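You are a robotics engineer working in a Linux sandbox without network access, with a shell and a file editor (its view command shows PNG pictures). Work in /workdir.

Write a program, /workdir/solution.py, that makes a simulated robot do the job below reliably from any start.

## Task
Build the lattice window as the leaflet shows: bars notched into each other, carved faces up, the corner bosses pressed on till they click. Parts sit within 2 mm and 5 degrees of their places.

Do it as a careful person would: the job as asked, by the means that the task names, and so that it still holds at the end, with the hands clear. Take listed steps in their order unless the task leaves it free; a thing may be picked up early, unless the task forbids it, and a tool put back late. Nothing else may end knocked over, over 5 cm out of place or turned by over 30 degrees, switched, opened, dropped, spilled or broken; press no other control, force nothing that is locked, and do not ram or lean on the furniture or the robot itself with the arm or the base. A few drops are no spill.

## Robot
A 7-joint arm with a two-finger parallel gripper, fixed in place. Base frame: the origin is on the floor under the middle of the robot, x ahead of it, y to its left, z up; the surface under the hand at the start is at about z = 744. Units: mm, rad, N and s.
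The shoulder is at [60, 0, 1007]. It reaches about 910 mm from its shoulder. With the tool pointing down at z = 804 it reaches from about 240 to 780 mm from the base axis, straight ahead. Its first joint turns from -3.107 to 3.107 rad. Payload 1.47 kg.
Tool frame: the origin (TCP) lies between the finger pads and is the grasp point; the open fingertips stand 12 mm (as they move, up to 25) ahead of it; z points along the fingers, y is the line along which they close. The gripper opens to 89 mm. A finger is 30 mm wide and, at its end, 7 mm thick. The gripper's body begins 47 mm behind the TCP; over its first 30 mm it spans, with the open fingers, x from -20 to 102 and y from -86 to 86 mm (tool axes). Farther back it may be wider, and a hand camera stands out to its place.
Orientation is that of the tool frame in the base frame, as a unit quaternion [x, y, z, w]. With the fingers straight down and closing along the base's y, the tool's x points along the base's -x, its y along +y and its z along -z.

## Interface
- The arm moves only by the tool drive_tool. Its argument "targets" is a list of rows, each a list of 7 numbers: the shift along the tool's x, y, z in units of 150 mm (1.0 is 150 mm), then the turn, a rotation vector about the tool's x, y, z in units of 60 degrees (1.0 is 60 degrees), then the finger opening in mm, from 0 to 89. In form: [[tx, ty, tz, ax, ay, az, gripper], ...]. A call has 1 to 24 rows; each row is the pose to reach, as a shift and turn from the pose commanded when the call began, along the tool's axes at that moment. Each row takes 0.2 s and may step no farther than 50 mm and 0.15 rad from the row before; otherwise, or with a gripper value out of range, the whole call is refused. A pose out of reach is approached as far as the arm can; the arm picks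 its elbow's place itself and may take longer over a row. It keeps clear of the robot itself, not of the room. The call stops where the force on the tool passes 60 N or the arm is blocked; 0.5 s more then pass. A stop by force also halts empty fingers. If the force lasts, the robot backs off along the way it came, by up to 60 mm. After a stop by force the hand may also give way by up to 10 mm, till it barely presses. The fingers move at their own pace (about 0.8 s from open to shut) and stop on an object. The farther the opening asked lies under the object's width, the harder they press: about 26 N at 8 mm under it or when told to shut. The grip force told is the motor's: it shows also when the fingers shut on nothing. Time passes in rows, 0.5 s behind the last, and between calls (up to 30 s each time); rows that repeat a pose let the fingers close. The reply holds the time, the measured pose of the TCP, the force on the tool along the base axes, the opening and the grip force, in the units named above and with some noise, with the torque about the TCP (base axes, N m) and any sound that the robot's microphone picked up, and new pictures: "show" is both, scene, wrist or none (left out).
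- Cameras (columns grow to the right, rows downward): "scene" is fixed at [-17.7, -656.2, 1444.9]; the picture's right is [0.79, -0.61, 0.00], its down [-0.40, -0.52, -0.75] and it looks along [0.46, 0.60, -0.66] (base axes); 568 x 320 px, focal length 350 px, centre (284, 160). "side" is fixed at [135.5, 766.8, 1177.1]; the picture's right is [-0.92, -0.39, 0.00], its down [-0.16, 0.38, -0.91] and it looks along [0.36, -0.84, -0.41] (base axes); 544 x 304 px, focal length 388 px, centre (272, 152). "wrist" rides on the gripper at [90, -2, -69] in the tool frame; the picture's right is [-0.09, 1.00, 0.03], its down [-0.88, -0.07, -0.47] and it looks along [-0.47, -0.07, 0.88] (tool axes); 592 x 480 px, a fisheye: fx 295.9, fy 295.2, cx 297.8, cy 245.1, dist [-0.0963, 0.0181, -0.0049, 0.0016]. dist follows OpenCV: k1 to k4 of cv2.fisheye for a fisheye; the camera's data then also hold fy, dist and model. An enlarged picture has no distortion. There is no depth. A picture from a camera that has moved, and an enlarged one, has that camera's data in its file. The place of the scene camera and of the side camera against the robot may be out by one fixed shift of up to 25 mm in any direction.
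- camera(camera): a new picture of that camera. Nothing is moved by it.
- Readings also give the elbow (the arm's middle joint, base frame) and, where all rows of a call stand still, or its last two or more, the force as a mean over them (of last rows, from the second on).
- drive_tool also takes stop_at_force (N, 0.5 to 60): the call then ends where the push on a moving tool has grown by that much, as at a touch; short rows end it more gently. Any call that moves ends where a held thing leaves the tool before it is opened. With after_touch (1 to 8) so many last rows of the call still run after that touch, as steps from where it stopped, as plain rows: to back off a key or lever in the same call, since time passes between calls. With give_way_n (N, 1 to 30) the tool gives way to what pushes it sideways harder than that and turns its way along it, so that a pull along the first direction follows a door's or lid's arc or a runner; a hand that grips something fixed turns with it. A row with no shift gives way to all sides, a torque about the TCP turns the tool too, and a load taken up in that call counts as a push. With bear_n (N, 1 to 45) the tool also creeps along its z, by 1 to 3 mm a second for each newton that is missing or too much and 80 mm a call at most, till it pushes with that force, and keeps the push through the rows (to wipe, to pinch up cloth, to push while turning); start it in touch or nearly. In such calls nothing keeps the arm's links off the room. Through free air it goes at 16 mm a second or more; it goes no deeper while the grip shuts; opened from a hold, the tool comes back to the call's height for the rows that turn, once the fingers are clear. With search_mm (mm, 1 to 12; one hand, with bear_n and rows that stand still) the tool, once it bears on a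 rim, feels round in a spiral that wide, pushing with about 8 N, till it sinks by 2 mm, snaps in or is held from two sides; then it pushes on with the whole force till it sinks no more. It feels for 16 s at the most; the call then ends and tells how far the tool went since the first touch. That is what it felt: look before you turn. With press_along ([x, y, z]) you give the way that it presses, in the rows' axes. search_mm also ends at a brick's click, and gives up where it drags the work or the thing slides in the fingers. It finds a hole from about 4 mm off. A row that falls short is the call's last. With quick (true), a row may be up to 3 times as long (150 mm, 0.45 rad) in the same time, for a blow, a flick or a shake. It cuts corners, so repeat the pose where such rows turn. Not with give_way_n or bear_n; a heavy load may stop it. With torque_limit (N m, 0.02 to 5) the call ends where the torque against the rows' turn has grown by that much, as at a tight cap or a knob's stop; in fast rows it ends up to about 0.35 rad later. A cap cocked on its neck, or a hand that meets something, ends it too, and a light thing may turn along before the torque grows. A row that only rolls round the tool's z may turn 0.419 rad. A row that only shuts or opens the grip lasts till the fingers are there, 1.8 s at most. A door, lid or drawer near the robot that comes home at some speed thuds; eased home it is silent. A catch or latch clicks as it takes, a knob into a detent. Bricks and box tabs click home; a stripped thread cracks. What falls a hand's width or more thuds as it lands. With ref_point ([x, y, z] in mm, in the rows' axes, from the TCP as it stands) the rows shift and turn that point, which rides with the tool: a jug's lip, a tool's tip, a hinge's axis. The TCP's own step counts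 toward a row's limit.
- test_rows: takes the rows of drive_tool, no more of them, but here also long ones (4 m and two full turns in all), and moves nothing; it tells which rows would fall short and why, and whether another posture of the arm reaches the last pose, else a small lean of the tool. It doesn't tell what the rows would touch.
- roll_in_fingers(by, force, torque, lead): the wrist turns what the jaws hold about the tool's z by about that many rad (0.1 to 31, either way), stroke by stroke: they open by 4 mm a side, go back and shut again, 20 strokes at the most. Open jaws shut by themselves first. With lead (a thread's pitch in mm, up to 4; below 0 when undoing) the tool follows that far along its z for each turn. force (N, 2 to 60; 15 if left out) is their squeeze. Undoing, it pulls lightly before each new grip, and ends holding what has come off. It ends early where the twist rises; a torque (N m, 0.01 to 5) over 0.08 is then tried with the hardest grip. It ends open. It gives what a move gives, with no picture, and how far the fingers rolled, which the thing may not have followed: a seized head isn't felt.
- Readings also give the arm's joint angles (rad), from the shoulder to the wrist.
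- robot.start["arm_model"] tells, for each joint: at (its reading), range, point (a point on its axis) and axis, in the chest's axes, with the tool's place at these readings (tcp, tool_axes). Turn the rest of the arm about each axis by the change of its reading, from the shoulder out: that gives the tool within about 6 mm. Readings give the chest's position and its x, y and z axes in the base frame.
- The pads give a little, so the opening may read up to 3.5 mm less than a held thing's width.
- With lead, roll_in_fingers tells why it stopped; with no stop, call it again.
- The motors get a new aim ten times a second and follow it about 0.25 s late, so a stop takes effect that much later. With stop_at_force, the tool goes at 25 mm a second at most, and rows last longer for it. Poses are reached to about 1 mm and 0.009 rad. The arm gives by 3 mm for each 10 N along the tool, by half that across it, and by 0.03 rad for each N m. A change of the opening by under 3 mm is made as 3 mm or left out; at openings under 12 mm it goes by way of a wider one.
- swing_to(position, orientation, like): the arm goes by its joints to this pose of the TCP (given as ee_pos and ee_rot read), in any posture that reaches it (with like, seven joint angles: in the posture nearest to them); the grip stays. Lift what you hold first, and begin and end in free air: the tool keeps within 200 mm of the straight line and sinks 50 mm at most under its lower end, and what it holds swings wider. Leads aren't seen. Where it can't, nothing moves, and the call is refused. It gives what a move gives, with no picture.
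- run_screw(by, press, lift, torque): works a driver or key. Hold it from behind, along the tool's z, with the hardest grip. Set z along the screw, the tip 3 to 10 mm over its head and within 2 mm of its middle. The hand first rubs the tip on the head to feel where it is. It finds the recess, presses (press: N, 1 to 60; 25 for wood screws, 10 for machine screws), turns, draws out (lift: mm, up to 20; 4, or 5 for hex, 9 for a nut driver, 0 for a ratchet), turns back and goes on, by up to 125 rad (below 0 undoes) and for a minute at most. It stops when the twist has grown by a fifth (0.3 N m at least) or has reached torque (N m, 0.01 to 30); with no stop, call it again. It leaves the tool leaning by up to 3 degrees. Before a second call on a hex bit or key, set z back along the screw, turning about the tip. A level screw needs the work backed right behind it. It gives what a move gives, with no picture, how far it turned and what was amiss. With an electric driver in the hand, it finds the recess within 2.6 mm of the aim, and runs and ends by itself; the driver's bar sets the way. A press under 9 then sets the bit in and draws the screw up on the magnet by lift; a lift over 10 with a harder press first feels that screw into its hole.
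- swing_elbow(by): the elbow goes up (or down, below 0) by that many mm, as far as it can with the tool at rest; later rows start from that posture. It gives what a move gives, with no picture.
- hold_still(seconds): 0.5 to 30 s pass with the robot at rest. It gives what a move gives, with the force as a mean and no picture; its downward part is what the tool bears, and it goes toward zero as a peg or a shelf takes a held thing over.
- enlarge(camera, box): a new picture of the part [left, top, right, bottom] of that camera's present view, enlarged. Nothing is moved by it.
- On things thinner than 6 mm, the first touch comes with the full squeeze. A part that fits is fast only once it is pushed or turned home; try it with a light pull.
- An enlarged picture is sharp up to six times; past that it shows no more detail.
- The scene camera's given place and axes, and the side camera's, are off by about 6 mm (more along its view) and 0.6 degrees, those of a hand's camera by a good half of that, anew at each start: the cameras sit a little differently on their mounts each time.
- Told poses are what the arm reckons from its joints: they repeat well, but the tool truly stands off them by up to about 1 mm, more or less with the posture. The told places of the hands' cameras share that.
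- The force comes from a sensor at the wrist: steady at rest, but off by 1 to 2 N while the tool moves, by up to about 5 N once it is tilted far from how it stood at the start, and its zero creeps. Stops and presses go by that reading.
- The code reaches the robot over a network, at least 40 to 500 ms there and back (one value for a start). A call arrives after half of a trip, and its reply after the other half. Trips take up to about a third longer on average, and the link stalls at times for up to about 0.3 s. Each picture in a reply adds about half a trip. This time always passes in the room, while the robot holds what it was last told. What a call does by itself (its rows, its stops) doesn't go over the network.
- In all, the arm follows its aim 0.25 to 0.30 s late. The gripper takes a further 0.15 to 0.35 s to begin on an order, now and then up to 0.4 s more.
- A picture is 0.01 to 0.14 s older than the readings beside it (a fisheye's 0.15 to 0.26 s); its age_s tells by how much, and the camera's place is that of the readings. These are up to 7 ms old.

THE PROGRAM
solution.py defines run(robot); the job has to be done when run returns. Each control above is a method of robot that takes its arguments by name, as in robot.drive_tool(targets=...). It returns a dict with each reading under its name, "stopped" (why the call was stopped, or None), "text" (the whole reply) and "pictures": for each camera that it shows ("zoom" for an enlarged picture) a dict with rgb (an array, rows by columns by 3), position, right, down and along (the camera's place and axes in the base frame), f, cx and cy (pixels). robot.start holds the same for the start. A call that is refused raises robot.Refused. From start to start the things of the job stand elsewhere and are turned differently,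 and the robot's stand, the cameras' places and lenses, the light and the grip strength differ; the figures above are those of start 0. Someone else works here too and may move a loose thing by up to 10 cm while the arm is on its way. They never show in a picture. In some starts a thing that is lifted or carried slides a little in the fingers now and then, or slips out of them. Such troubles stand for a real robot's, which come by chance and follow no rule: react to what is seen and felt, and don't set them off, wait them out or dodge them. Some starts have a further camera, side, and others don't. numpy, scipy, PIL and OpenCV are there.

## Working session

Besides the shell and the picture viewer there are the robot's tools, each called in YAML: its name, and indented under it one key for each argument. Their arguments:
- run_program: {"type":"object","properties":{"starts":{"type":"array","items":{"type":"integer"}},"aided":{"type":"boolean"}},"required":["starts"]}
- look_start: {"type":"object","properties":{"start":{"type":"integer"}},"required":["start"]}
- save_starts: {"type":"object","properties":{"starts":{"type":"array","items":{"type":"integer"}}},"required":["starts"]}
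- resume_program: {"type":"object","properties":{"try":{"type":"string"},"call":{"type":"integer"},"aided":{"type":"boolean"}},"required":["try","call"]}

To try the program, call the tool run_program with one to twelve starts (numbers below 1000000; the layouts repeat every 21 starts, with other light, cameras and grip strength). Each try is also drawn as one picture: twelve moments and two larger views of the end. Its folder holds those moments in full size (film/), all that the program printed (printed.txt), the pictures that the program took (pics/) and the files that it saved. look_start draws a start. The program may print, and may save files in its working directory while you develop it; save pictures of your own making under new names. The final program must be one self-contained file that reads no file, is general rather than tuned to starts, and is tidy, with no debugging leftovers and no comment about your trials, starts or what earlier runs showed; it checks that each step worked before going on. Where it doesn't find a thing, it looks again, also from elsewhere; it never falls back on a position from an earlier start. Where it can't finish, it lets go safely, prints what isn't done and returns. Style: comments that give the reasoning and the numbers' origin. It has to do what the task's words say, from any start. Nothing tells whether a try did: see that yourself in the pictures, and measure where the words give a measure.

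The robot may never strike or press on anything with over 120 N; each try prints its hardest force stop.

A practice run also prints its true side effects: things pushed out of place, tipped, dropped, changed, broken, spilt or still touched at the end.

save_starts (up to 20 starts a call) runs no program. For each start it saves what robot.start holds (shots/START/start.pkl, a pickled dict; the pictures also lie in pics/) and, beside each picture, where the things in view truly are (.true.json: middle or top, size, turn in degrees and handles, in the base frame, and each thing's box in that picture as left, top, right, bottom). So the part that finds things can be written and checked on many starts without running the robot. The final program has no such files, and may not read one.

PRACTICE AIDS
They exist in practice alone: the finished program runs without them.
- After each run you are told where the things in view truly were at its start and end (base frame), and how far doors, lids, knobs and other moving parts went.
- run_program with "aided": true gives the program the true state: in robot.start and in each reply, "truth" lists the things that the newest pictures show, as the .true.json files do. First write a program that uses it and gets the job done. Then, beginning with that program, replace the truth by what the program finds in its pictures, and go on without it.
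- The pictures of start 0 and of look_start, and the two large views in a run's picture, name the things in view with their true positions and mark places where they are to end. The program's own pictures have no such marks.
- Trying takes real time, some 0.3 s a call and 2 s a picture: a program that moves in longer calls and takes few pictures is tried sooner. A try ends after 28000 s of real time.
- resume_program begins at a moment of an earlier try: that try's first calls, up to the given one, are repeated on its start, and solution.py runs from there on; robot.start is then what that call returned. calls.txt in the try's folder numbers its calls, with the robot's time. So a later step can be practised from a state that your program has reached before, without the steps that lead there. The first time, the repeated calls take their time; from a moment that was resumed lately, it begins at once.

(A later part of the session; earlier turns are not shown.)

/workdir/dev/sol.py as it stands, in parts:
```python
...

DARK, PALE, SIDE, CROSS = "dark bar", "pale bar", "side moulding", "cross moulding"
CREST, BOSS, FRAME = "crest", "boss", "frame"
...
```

run_program:
  starts: [21,25]

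```text
start 21: the program ran to its end; ended at 1119 s after 716 calls; force stops 0; side effects: none; picture: runs/026_start21/film.png
truly, at the start (base frame, mm): dark lattice bar middle [369.0, 274.0, 752.0], turned -107.0 degrees; pale lattice bar middle [432.0, 257.0, 752.0], turned 87.0 degrees; dark lattice bar middle [556.0, 108.0, 752.0], turned 8.0 degrees; pale lattice bar middle [507.0, 264.0, 752.0], turned -88.0 degrees; dark lattice bar middle [551.0, 304.0, 752.0], turned 88.0 degrees; pale lattice bar middle [474.0, 234.0, 752.0], turned -86.0 degrees; dark lattice bar middle [745.0, 235.0, 752.0], turned -43.0 degrees; pale lattice bar middle [661.0, 227.0, 752.0], turned -73.0 degrees; side moulding middle [331.0, -368.0, 750.0], turned 84.0 degrees; cross moulding middle [388.0, -378.0, 750.0], turned -103.0 degrees; side moulding middle [464.0, -334.0, 750.0], turned -101.0 degrees; cross moulding middle [504.0, -371.0, 750.0], turned -99.0 degrees; peacock crest middle [566.0, -452.0, 751.0], turned -179.0 degrees; corner boss middle [524.0, -507.0, 752.0], turned 175.0 degrees; corner boss middle [687.0, -31.0, 752.0], turned 81.0 degrees; corner boss middle [612.0, -312.0, 752.0], turned -23.0 degrees
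truly, at the end (base frame, mm): dark lattice bar middle [489.0, -70.0, 760.0], turned 85.0 degrees; pale lattice bar middle [432.0, 257.0, 752.0], turned 87.0 degrees; dark lattice bar middle [520.0, -72.0, 760.0], turned -95.0 degrees; pale lattice bar middle [507.0, 264.0, 752.0], turned -88.0 degrees; dark lattice bar middle [457.0, -67.0, 760.0], turned 85.0 degrees; pale lattice bar middle [474.0, 234.0, 752.0], turned -86.0 degrees; dark lattice bar middle [426.0, -65.0, 760.0], turned -95.0 degrees; pale lattice bar middle [661.0, 227.0, 752.0], turned -73.0 degrees; side moulding middle [331.0, -368.0, 750.0], turned 84.0 degrees; cross moulding middle [388.0, -378.0, 750.0], turned -103.0 degrees; side moulding middle [464.0, -334.0, 750.0], turned -101.0 degrees; cross moulding middle [504.0, -371.0, 750.0], turned -99.0 degrees; peacock crest middle [566.0, -452.0, 751.0], turned -179.0 degrees; corner boss middle [524.0, -507.0, 752.0], turned 175.0 degrees; corner boss middle [687.0, -31.0, 752.0], turned 81.0 degrees; corner boss middle [612.0, -312.0, 752.0], turned -23.0 degrees
------------------------------------------------------------------------------------------------------------------------------------------------------------------------------------------------------------------------------------------------------------------------------------------------------------------------------------------------------------------------------------------------------------------------------------------------------------------------------------------------------------------------------------------------------------------------------------------------------------------------------------------------------------------------------------------------------------------------------------------------------------------------------------------------------------------------------------------------------------------------------------------------------------------------------------------------------------------------------------------------------------------------------------------------------------------------------------------------------------------------------------------------------------------------------------------------------------------------------------------------------------------------------------------------------------------------------------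---------------------------------------------------------------------------------------------------------------------------------------------------------------------------------------------------------------------------------------------------------------------------------------------------------------------------------------------------------------------------------------------------------------------------------------------------------------------------------------------------------------------------------------------------------------------------------------------------------------------------------------------------------------------------------------------------------------------------------------------------------------------------------------------------------------------------------------------------------------------------------------------------------------------------------------------------------------------------------------------------------------------------------------------------------------------------------------------------------------------------------------------------------------------------------------------------------------------------------------------------------------

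start 25: the program ran to its end; ended at 1983 s after 933 calls; force stops 0; side effects: none; picture: runs/026_start25/film.png
truly, at the start (base frame, mm): dark lattice bar middle [349.0, 167.0, 739.0], turned -103.0 degrees; pale lattice bar middle [409.0, 168.0, 739.0], turned -99.0 degrees; dark lattice bar middle [464.0, 151.0, 739.0], turned -99.0 degrees; pale lattice bar middle [500.0, 176.0, 739.0], turned -99.0 degrees; dark lattice bar middle [556.0, 187.0, 739.0], turned -103.0 degrees; pale lattice bar middle [365.0, -410.0, 739.0], turned 101.0 degrees; dark lattice bar middle [630.0, 115.0, 739.0], turned -118.0 degrees; pale lattice bar middle [276.0, -391.0, 739.0], turned 62.0 degrees; side moulding middle [223.0, -366.0, 737.0], turned -109.0 degrees; cross moulding middle [770.0, 172.0, 737.0], turned 20.0 degrees; side moulding middle [586.0, 152.0, 737.0], turned 76.0 degrees; cross moulding middle [453.0, -500.0, 737.0], turned 71.0 degrees; peacock crest middle [521.0, -357.0, 738.0], turned 156.0 degrees; corner boss middle [587.0, -214.0, 738.0], turned 90.0 degrees; corner boss middle [651.0, -199.0, 738.0], turned -51.0 degrees; corner boss middle [629.0, -83.0, 738.0], turned 70.0 degrees
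truly, at the end (base frame, mm): dark lattice bar middle [372.0, -106.0, 747.0], turned -108.0 degrees; pale lattice bar middle [409.0, 168.0, 739.0], turned -99.0 degrees; dark lattice bar middle [433.0, -126.0, 747.0], turned -108.0 degrees; pale lattice bar middle [500.0, 176.0, 739.0], turned -99.0 degrees; dark lattice bar middle [463.0, -136.0, 747.0], turned 72.0 degrees; pale lattice bar middle [367.0, -410.0, 739.0], turned 100.0 degrees; dark lattice bar middle [396.0, -240.0, 739.0], turned 161.0 degrees; pale lattice bar middle [276.0, -391.0, 739.0], turned 62.0 degrees; side moulding middle [223.0, -366.0, 737.0], turned -109.0 degrees; cross moulding middle [770.0, 172.0, 737.0], turned 20.0 degrees; side moulding middle [586.0, 152.0, 737.0], turned 76.0 degrees; cross moulding middle [453.0, -500.0, 737.0], turned 71.0 degrees; peacock crest middle [519.0, -357.0, 738.0], turned 156.0 degrees; corner boss middle [587.0, -214.0, 738.0], turned 90.0 degrees; corner boss middle [651.0, -199.0, 738.0], turned -51.0 degrees; corner boss middle [629.0, -83.0, 738.0], turned 70.0 degrees
----------------------------------------------------------------------------------------------------------------------------------------------------------------------------------------------------------------------------------------------------------------------------------------------------------------------------------------------------------------------------------------------------------------------------------------------------------------------------------------------------------------------------------------------------------------------------------------------------------------------------------------------------------------------------------------------------------------------------------------------------------------------------------------------------------------------------------------------------------------------------------------------------------------------------------------------------------------------------------------------------------------------------------------------------------------------------------------------------------------------------------------------------------------------------------------------------------------------------------------------------------------------------------------------------------------------------------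-----------------------------------------------------------------------------------------------------------------------------------------------------------------------------------------------------------------------------------------------------------------------------------------------------------------------------------------------------------------------------------------------------------------------------------------------------------------------------------------------------------------------------------------------------------------------------------------------------------------------------------------------------------------------------------------------------------------------------------------------------------------------------------------------------------------------------------------------------------------------------------------------------------------------------------------------------------------------------------------------------------------------------------------------------------------------------------------------------------------------------------------------------------------------------------------------------------------------------------------------------------------
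```

```bash
cd /workdir; for s in 21 25; do echo == $s; grep -n "^[A-Za-z ]*: \|SHORT\|att [12]\|  put" runs/026_start$s/printed.txt | cut -c1-170 | sed 's/ roll 0.00 spare 12//; s/dark bar//; s/  */ /g'; done
```

```text
== 21
118:: TIPPED
119:setting it down: there is no free spot on the bench
157:PICK [544.05 159.22 748.72] att 2 bench along -31 pitch 0.69 bite 4.9 cost 1.80 twist 0.1 t 325.5
168:: it doesn't sit in the fingers as it should
172:setting it down: it doesn't sit in the fingers as it should
219:: TIPPED
220:setting it down: there is no free spot on the bench
262:PICK [591.34 154.47 748.73] att 2 bench along -31 pitch -0.79 bite 4.9 cost 1.70 twist 0.9 t 532.4
272: put [534.44 105.56 829.36] [ 0.56 0.44 0.19 3.19 -4.82 2.3 ] [ 0.52 0.91 -0.25 1.03 -0.15 1.92 -0.48]
273:PICK [540.24 99.8 829.36] att 1 bench along 5 pitch 0.79 bite 9.1 cost 1.16 twist -1.0 t 579.7
284: put [640. 120. 743.8] [-0.2 -0.59 0.26 1.83 0.17 1.18] [ 0.86 0.81 -0.33 1.61 -0.62 1.03 2.18]
316:: TIPPED
317:setting it down: there is no free spot on the bench
353:PICK [531.19 150.44 748.7 ] att 2 bench along -16 pitch 0.69 bite 5.2 cost 1.56 twist 0.6 t 740.4
363: put [567.27 136.99 829.36] [-0.15 0.61 0.3 -0.76 2.08 1.07] [-0.45 0.31 0.45 2.3 1.35 0.7 -2.36]
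364:PICK [560.65 139.89 829.36] att 1 bench along 5 pitch 0.79 bite 9.1 cost 0.96 twist 2.4 t 783.1
375: put [580. 160. 743.8] [-0.81 0.1 -0.24 -3.99 1.85 -0.67] [-0.3 0.41 0.25 2.26 1.32 0.66 -2.42]
384:: TIPPED
385:setting it down: there is no free spot on the bench
413:PICK [528.13 173.18 748.72] att 2 bench along 16 pitch 0.59 bite 5.4 cost 2.87 twist 0.5 t 900.5
423: put [583.01 187.27 829.36] [-0.15 0.33 0.22 5.84 -0.13 -1.6 ] [ 0.45 0.23 0.14 2.31 -1.69 0.79 2.4 ]
424:PICK [580.04 179.85 829.36] att 1 bench along 5 pitch 0.79 bite 9.1 cost 1.06 twist -2.3 t 944.0
434: put [640. 120. 743.8] [-0.29 -0.38 0.03 0.81 -1.07 -0.62] [ 0.8 0.8 -0.25 1.61 -0.68 1.06 2.21]
== 25
94:: TIPPED
95:setting it down: there is no free spot on the bench
145:: TIPPED
146:setting it down: there is no free spot on the bench
201:: TIPPED
202:setting it down: there is no free spot on the bench
244:: the fingers can't get at it
252:: the fingers can't get at it
260:: the fingers can't get at it
273:: it is no longer where it lay
335:PICK [ 607.27 -363.05 735.4 ] att 2 bench along -32 pitch -0.79 bite 5.0 cost 1.50 twist -1.5 t 773.6
345: put [ 605.64 -325.64 817.16] [ 0.84 0.26 -0.51 -1.17 1.02 -0.01] [-0.28 1.11 0.09 0.73 -0.73 1.75 -0.97]
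346:PICK [ 600.93 -319.52 817.16] att 1 bench along -10 pitch -0.79 bite 5.7 cost 1.78 twist -0.3 t 827.4
347: SHORT [ 90.46 -49.98 110.88 -1.9 -1204.57 -1721.13] [-0.15 1.28 -0.27 0.39 -0.44 1.87 -1.13] [-1.4 -0.1 -0.3]
350: SHORT [ 15.87 -47.15 52.88 -0.34 -1207.17 -1719.8 ] [-0.11 1.22 -0.4 0.48 -0.33 1.83 -1.15] [-1.5 0. -0.2]
354:: the fingers didn't close on its width of 10 mm
404:PICK [ 662.1 -243.6 735.38] att 2 bench along -32 pitch -0.79 bite 5.0 cost 1.59 twist 1.5 t 901.2
414: put [ 605.64 -305.64 817.16] [ 0.01 -0.03 0.32 -5.68 -4. 2.49] [-0.15 1.03 -0.15 0.88 -0.55 1.66 -0.97]
415:PICK [ 599.93 -300.53 817.16] att 1 bench along -10 pitch -0.79 bite 5.7 cost 1.83 twist -0.3 t 949.2
428: put [460. 200. 730.4] [-0.95 -0.66 -0.42 -2.37 2.41 4.1 ] [-0.99 1.22 1.19 1.89 2.67 -0.73 -1.34]
433: SHORT [ -2.74 -16.53 -44. -2.81 33.98 148.77] [-0.41 1.49 1.72 1.9 1.69 -1.65 -3.06] [-0.2 -0.6 0. ]
437: SHORT [ -3.59 -16.68 -50.99 -5.74 31.22 137.42] [-0.41 1.49 1.71 1.9 1.68 -1.65 -3.06] [ 0. -0.5 0.4]
438: SHORT [ -4.09 -15.87 -48.09 -8.57 31.23 137.42] [-0.41 1.5 1.71 1.9 1.68 -1.64 -3.07] [ 0.3 -0.5 0.2]
439:: the arm can't get there
440: SHORT [ 0.25 -2.05 16.52 -3.2 -3.36 8.08] [-0.41 1.42 1.74 1.89 1.76 -1.65 -3.06] [ 0.2 -0.5 0.3]
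441: SHORT [ -84.94 -309.86 207.37 15.23 36.71 -1739.1 ] [-0.41 1.36 1.76 1.87 1.81 -1.66 -3.06] [ 0.1 -0.4 0.5]
447: SHORT [ -5.53 -22.62 144.21 -19.59 30.49 -46.99] [-0.41 1.32 1.77 1.86 1.84 -1.66 -3.06] [ 0.2 -0.6 0.1]
469:: TIPPED
470:setting it down: there is no free spot on the bench
506:: the fingers can't get at it
537:PICK [713.38 47.53 735.37] att 2 bench along -24 pitch -0.59 bite 5.6 cost 2.35 twist 0.3 t 1235.8
548: put [667.98 -0. 817.16] [ 0.15 -0.04 0.13 2.12 -3.99 0.77] [ 0.58 0.87 -0.33 1.35 -0.68 1.39 -0.97]
549:PICK [659.89 -0.18 817.16] att 1 bench along -5 pitch -0.88 bite 8.3 cost 2.53 twist -0.0 t 1277.7
562: put [640. 40. 730.4] [-0.04 -0.22 0.19 1.14 -6.37 1.71] [ 2.42 -0.89 -2.59 1.58 0.28 0.99 1.09]
591:: the fingers can't get at it
603:: the fingers can't get at it
611:: the fingers can't get at it
619:: the fingers can't get at it
627:: the fingers can't get at it
635:: the fingers can't get at it
643:: the fingers can't get at it
651:: the fingers can't get at it
659:: the fingers can't get at it
667:: the fingers can't get at it
675:: the fingers can't get at it
683:: the fingers can't get at it
691:: the fingers can't get at it
699:: the fingers can't get at it
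707:Stopped: a wouldn't go in
708:Not in place: 1 x 
```

```bash
cd /workdir; sed -n '236,275p;346,356p;562,606p' runs/026_start25/printed.txt | cut -c1-150 | sed 's/  */ /g' | grep -v "rough\|^ frame"
```

```text
 second dark bar [ 395.15 -239.23 738.37] up [ 0. -0.01 -1. ] low -0.0 0.83 0.86
 #48
 second dark bar [ 393.93 -241.92 740.67] up [ 0. 1. -0.03] low 4.8 0.58 0.52
 #49
 second dark bar [ 393.92 -241.91 740.63] up [ 0. 1. -0.03] low 4.7 0.58 0.53
 #50
 second dark bar [ 393.93 -241.93 740.71] up [ 0. 1. -0.04] low 4.8 0.55 0.53
 #51
dark bar: the fingers can't get at it
 #52
 #53
 confirm dark bar [ 394.89 -239.13 738.37] [ 0.18 -0.17 -0. -0.24] 0.76
 #54
 #55
dark bar: the fingers can't get at it
 #56
 #57
 confirm dark bar [ 394.77 -238.93 738.37] [ 0. 0.19 -0. 0.62] 0.71
 #58
 #59
dark bar: the fingers can't get at it
 #60
 #61
 confirm dark bar [ 394.7 -239.12 738.37] [-0.08 -0.18 -0. -0.13] 0.77
 #62
 #63
PICK dark bar [696.8 63.38 738.38] att 0 seat along 0 pitch 0.00 roll 0.00 spare 12 bite 13.5 cost 0.58 twist 0.7 t 658.6
 confirm dark bar [696.8 63.38 738.38] [-0.1 -0.18 -0. 1.25] 0.89
 #64
 confirm dark bar [696.85 63.18 738.38] [ 38.6 -5.07 0.02 -36.3 ] 0.1
 #65
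dark bar: it is no longer where it lay
 #66
PICK dark bar [ 600.93 -319.52 817.16] att 1 bench along -10 pitch -0.79 roll 0.00 spare 12 bite 5.7 cost 1.78 twist -0.3 t 827.4
 SHORT [ 90.46 -49.98 110.88 -1.9 -1204.57 -1721.13] [-0.15 1.28 -0.27 0.39 -0.44 1.87 -1.13] [-1.4 -0.1 -0.3]
 confirm dark bar [ 600.93 -319.52 817.16] [-0.01 -0.66 -0.83 -0.38] 0.93
 #91
 SHORT [ 15.87 -47.15 52.88 -0.34 -1207.17 -1719.8 ] [-0.11 1.22 -0.4 0.48 -0.33 1.83 -1.15] [-1.5 0. -0.2]
 confirm dark bar [ 600.92 -320.7 817.18] [-0.03 -0.06 0.03 -0.47] 0.86
 #92
 grip 0.0 10.0 [-0.4 2.3 -0.5] [-0.03 0.44 0.3 -0.66 2.61 5.18]
dark bar: the fingers didn't close on its width of 10 mm
 elbow [ 1.99 0.43 -2.5 ] [ 2.2 0.38 -2.65] [54.9, 88.9, 1291.1] [41.9, 66.2, 1296.9] [ 0.06 -0.13 0.1 ] None
 put [640. 40. 730.4] [-0.04 -0.22 0.19 1.14 -6.37 1.71] [ 2.42 -0.89 -2.59 1.58 0.28 0.99 1.09]
PICK dark bar [640.39 40.31 738.38] att 0 seat along 0 pitch 0.00 roll 0.00 spare 12 bite 13.5 cost 0.56 twist -1.6 t 1320.8
 elbow [ 2.7 -0.54 -2.42] [ 2.82 -0.5 -2.58] [242.1, -47.0, 1238.1] [238.0, -30.0, 1243.0] [0. 0. 0.] None
 confirm dark bar [640.39 40.31 738.38] [-0.6 -1.04 -0. -3.17] 0.86
 #160
 elbow [ 2.66 -0.7 -2.49] [ 2.9 -0.62 -2.78] [270.9, -73.9, 1203.0] [268.1, -32.1, 1217.0] [ 0.6 -0. 0.6] None
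 confirm dark bar [639.35 40.92 738.38] [ 0.46 0.45 -0.01 -0.96] 0.8
 #161
 grip 10.1 10.0 [ 0.4 -0.6 0.9] [ 0.28 0.29 -0. 0.03 1.91 -0.51]
 load [ 0.17 0.07 -0.48 -0.37 0.68 1.45] 0.8
 #162
 elbow [ 2. -0.11 -2.35] [ 2. -0.11 -2.35] [123.0, -46.9, 1294.1] [123.0, -46.9, 1294.1] [-0.25 -0.44 -0.1 ] None
 load [ 0.03 0.02 -0.03 -0.14 -4.27 0.23] 0.75
 #163
 #164
 home 0 0.29
 left -0.1 [ 0.2 -0.3 1. ]
 load [ 0.15 -0. 0.13 0.07 -3.35 -0.12] 0.7
 #165
 over 0.7
 elbow [ 1.98 0.01 -2.29] [ 1.98 0.01 -2.29] [109.0, -13.9, 1300.0] [109.0, -13.9, 1300.0] [ 0.09 -0.03 0.1 ] None
 #166
 elbow [ 2.02 0.11 -2.15] [ 2.02 0.11 -2.15] [98.0, 21.0, 1301.1] [98.0, 21.0, 1301.1] [0.13 0.06 0.2 ] None
 #167
 inspect [0.45 0.36] [-0.23 0.25 -0. ] 0.89
 #168
dark bar: the fingers can't get at it
 elbow [ 2.22 0.37 -2.67] [ 2.22 0.37 -2.67] [42.1, 63.2, 1296.9] [42.1, 63.2, 1296.9] [-0.09 0.03 0.1 ] None
 #169
 #170
 elbow [ 1.93 0.26 -2.63] [ 1.94 0.27 -2.63] [73.0, 39.1, 1302.1] [72.2, 40.2, 1302.0] [ 0.08 -0.29 -0.2 ] None
straighten [ 1.94 0.27 -2.63 2.06 0.14 1.32 -1.02]
 -> [-0.62 -0.23 -0.01 2.06 0. 1.31 -0.91]
 confirm dark bar [ 394.91 -238.86 738.37] [-0.06 0.37 -0. -0.03] 0.73
 #171
 #172
dark bar: the fingers can't get at it
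 #173
```

View /workdir/runs/026_start25/film.png

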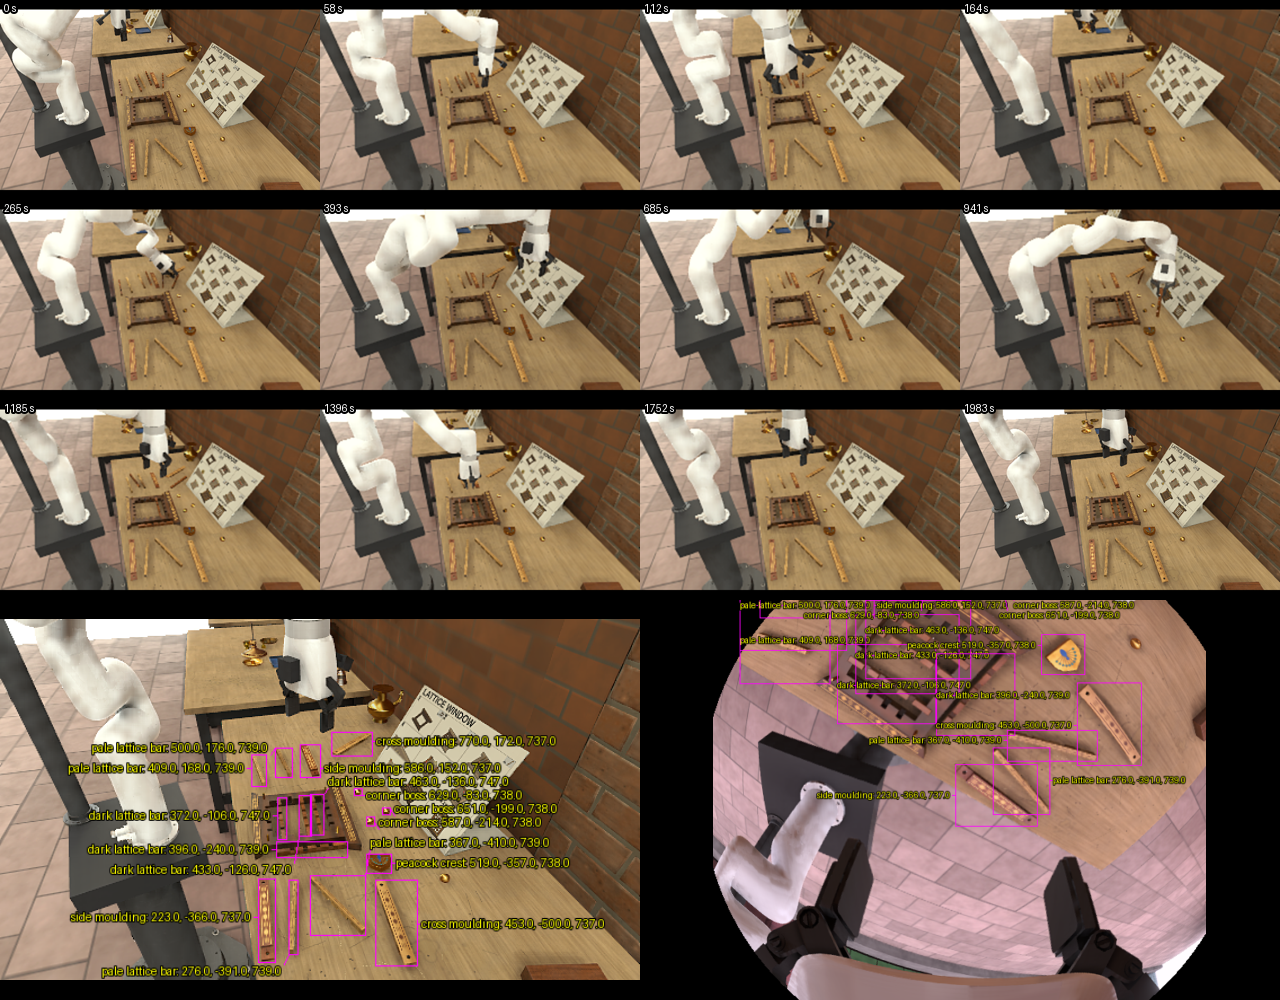

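```bash
cd /workdir; sed -n '415,460p' runs/026_start25/printed.txt | cut -c1-170 | sed 's/  */ /g' | grep -v "rough\|^ frame\|^ #"; grep -c "elbow" runs/024_*/printed.txt;  grep -h -A1 "^straighten" runs/02[34]_*/printed.txt | sed 's/  */ /g' | head -20; grep -c SHORT runs/02[34]_*/printed.txt | tr '\n' ' '
```

```text
PICK dark bar [ 599.93 -300.53 817.16] att 1 bench along -10 pitch -0.79 roll 0.00 spare 12 bite 5.7 cost 1.83 twist -0.3 t 949.2
 elbow [ 1.41 0.39 -1.65] [ 1.2 0.27 -1.28] [129.1, 97.0, 1280.0] [140.0, 69.1, 1285.0] [ 0.12 0.14 -0.72] None
 confirm dark bar [ 599.93 -300.53 817.16] [ 0. -0.78 -0.25 0.53] 0.86
 elbow [ 0.3 0.36 -0.62] [ 0.09 0.31 -0.33] [206.0, 13.2, 1266.0] [197.1, -4.1, 1271.1] [-0.18 0.07 -0.32] None
 confirm dark bar [ 599.54 -301.27 817.16] [ 0. 0.49 -0.53 -0.39] 0.95
 grip 10.1 10.0 [-0.4 2.3 -0.6] [ 0.04 -0.65 -0.68 2.11 0.08 -1.12]
 load [1.97 0.02 0.03 0.06 8.02 2.7 ] 0.85
 elbow [-1.03 1.22 1.26] [-0.94 1.04 1.04] [248.0, -214.0, 1094.1] [255.0, -187.9, 1132.0] [0.07 0.2 0.21] None
 load [-0.43 0. 0.55 0.16 7.06 0.19] 0.96
 put [460. 200. 730.4] [-0.95 -0.66 -0.42 -2.37 2.41 4.1 ] [-0.99 1.22 1.19 1.89 2.67 -0.73 -1.34]
PICK dark bar [460.64 200.32 738.38] att 0 seat along 0 pitch 0.00 roll 0.00 spare 12 bite 13.5 cost 0.54 twist 1.1 t 1003.5
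 elbow [-0.28 0.63 1. ] [-0.08 0.52 0.66] [259.8, -11.9, 1227.0] [242.0, 17.1, 1242.0] [-0.3 0.2 -0.3] None
 confirm dark bar [460.64 200.32 738.38] [-1.54 -0.06 -0. -6.07] 0.8
 SHORT [ -2.74 -16.53 -44. -2.81 33.98 148.77] [-0.41 1.49 1.72 1.9 1.69 -1.65 -3.06] [-0.2 -0.6 0. ]
 elbow [-0.41 1.49 1.72] [-0.41 1.49 1.72] [348.1, -68.0, 1037.0] [348.1, -68.2, 1038.1] [-0.39 -0.04 -0.51] None
 confirm dark bar [460.57 201.86 738.38] [0.14 0.5 0. 3.2 ] 0.83
 SHORT [ -3.59 -16.68 -50.99 -5.74 31.22 137.42] [-0.41 1.49 1.71 1.9 1.68 -1.65 -3.06] [ 0. -0.5 0.4]
 SHORT [ -4.09 -15.87 -48.09 -8.57 31.23 137.42] [-0.41 1.5 1.71 1.9 1.68 -1.64 -3.07] [ 0.3 -0.5 0.2]
dark bar: the arm can't get there
 SHORT [ 0.25 -2.05 16.52 -3.2 -3.36 8.08] [-0.41 1.42 1.74 1.89 1.76 -1.65 -3.06] [ 0.2 -0.5 0.3]
 SHORT [ -84.94 -309.86 207.37 15.23 36.71 -1739.1 ] [-0.41 1.36 1.76 1.87 1.81 -1.66 -3.06] [ 0.1 -0.4 0.5]
 elbow [-0.41 1.36 1.76] [-0.41 1.36 1.76] [340.9, -66.0, 1078.0] [342.1, -65.9, 1077.9] [0.22 0.16 0.31] None
 SHORT [ -5.53 -22.62 144.21 -19.59 30.49 -46.99] [-0.41 1.32 1.77 1.86 1.84 -1.66 -3.06] [ 0.2 -0.6 0.1]
 elbow [-0.41 1.32 1.77] [-0.41 1.32 1.77] [339.0, -64.0, 1087.9] [339.0, -64.0, 1087.9] [-0. -0. 0.1] None
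straighten [-0.41 1.32 1.77 1.86 1.84 -1.66 -3.06]
 -> [ 0.48 -0.07 -0.01 2.34 0.02 0.84 -0.95]
 confirm pale bar [408.28 167.32 738.38] [-0.3 -0.13 0. 0.52] 0.96
 confirm pale bar [499.22 175.5 738.38] [-0.14 0.25 -0. 0.8 ] 0.92
 confirm side moulding [584.77 151.38 736.38] [ 0.1 0.71 -0.02 2.17] 0.97
 confirm dark bar [461.08 201.72 738.38] [ 0.25 -0.72 -0. -2.86] 0.76
PICK dark bar [762. 95.59 738.38] att 0 seat along 0 pitch 0.00 roll 0.00 spare 12 bite 13.5 cost 0.64 twist 0.6 t 1050.9
runs/024_start26/printed.txt:7
runs/024_start27/printed.txt:7
runs/024_start28/printed.txt:1
runs/024_start29/printed.txt:4
runs/024_start30/printed.txt:13
runs/024_start31/printed.txt:7
runs/024_start32/printed.txt:5
runs/024_start33/printed.txt:9
straighten [ 1.13 0.41 -2.32 1.98 0.34 1.3 -0.28]
 -> [-0.96 -0.25 -0.03 2. -0.01 1.25 0. ]
--
straighten [ 0.12 0.43 0.95 1.45 -0.45 1.05 0.24]
 -> [ 0.74 0.3 0.14 1.46 -0.05 1. 0.03]
--
straighten [ 1.57 0.29 -2.65 1.98 0.15 1.28 -0.12]
 -> [-0.96 -0.25 -0.03 1.98 -0.01 1.27 0.01]
--
straighten [ 0.11 0.43 0.96 1.44 -0.45 1.06 0.25]
 -> [ 0.74 0.29 0.14 1.46 -0.05 1. 0.03]
--
straighten [ 1.38 0.33 -2.5 2.01 0.23 1.25 -0.19]
 -> [-0.97 -0.26 -0.03 2.02 -0.01 1.23 0. ]
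--
straighten [ 0.12 0.42 0.94 1.48 -0.43 1.02 0.25]
 -> [ 0.74 0.29 0.14 1.49 -0.05 0.97 0.03]
--
straighten [ 0.5 -0.77 -1.04 1.96 -0.72 1.5 0.57]
 -> [-0.55 -0.27 -0.39 2.01 -0.11 1.24 0.09]
runs/023_start20/printed.txt:0 runs/023_start21/printed.txt:0 runs/023_start22/printed.txt:2 runs/023_start23/printed.txt:0 runs/023_start24/printed.txt:0 runs/023_start25/printed.txt:0 runs/024_start26/printed.txt:0 runs/024_start27/printed.txt:0 runs/024_start28/printed.txt:0 runs/024_start29/printed.txt:0 runs/024_start30/printed.txt:4 runs/024_start31/printed.txt:2 runs/024_start32/printed.txt:2 runs/024_start33/printed.txt:0 
```

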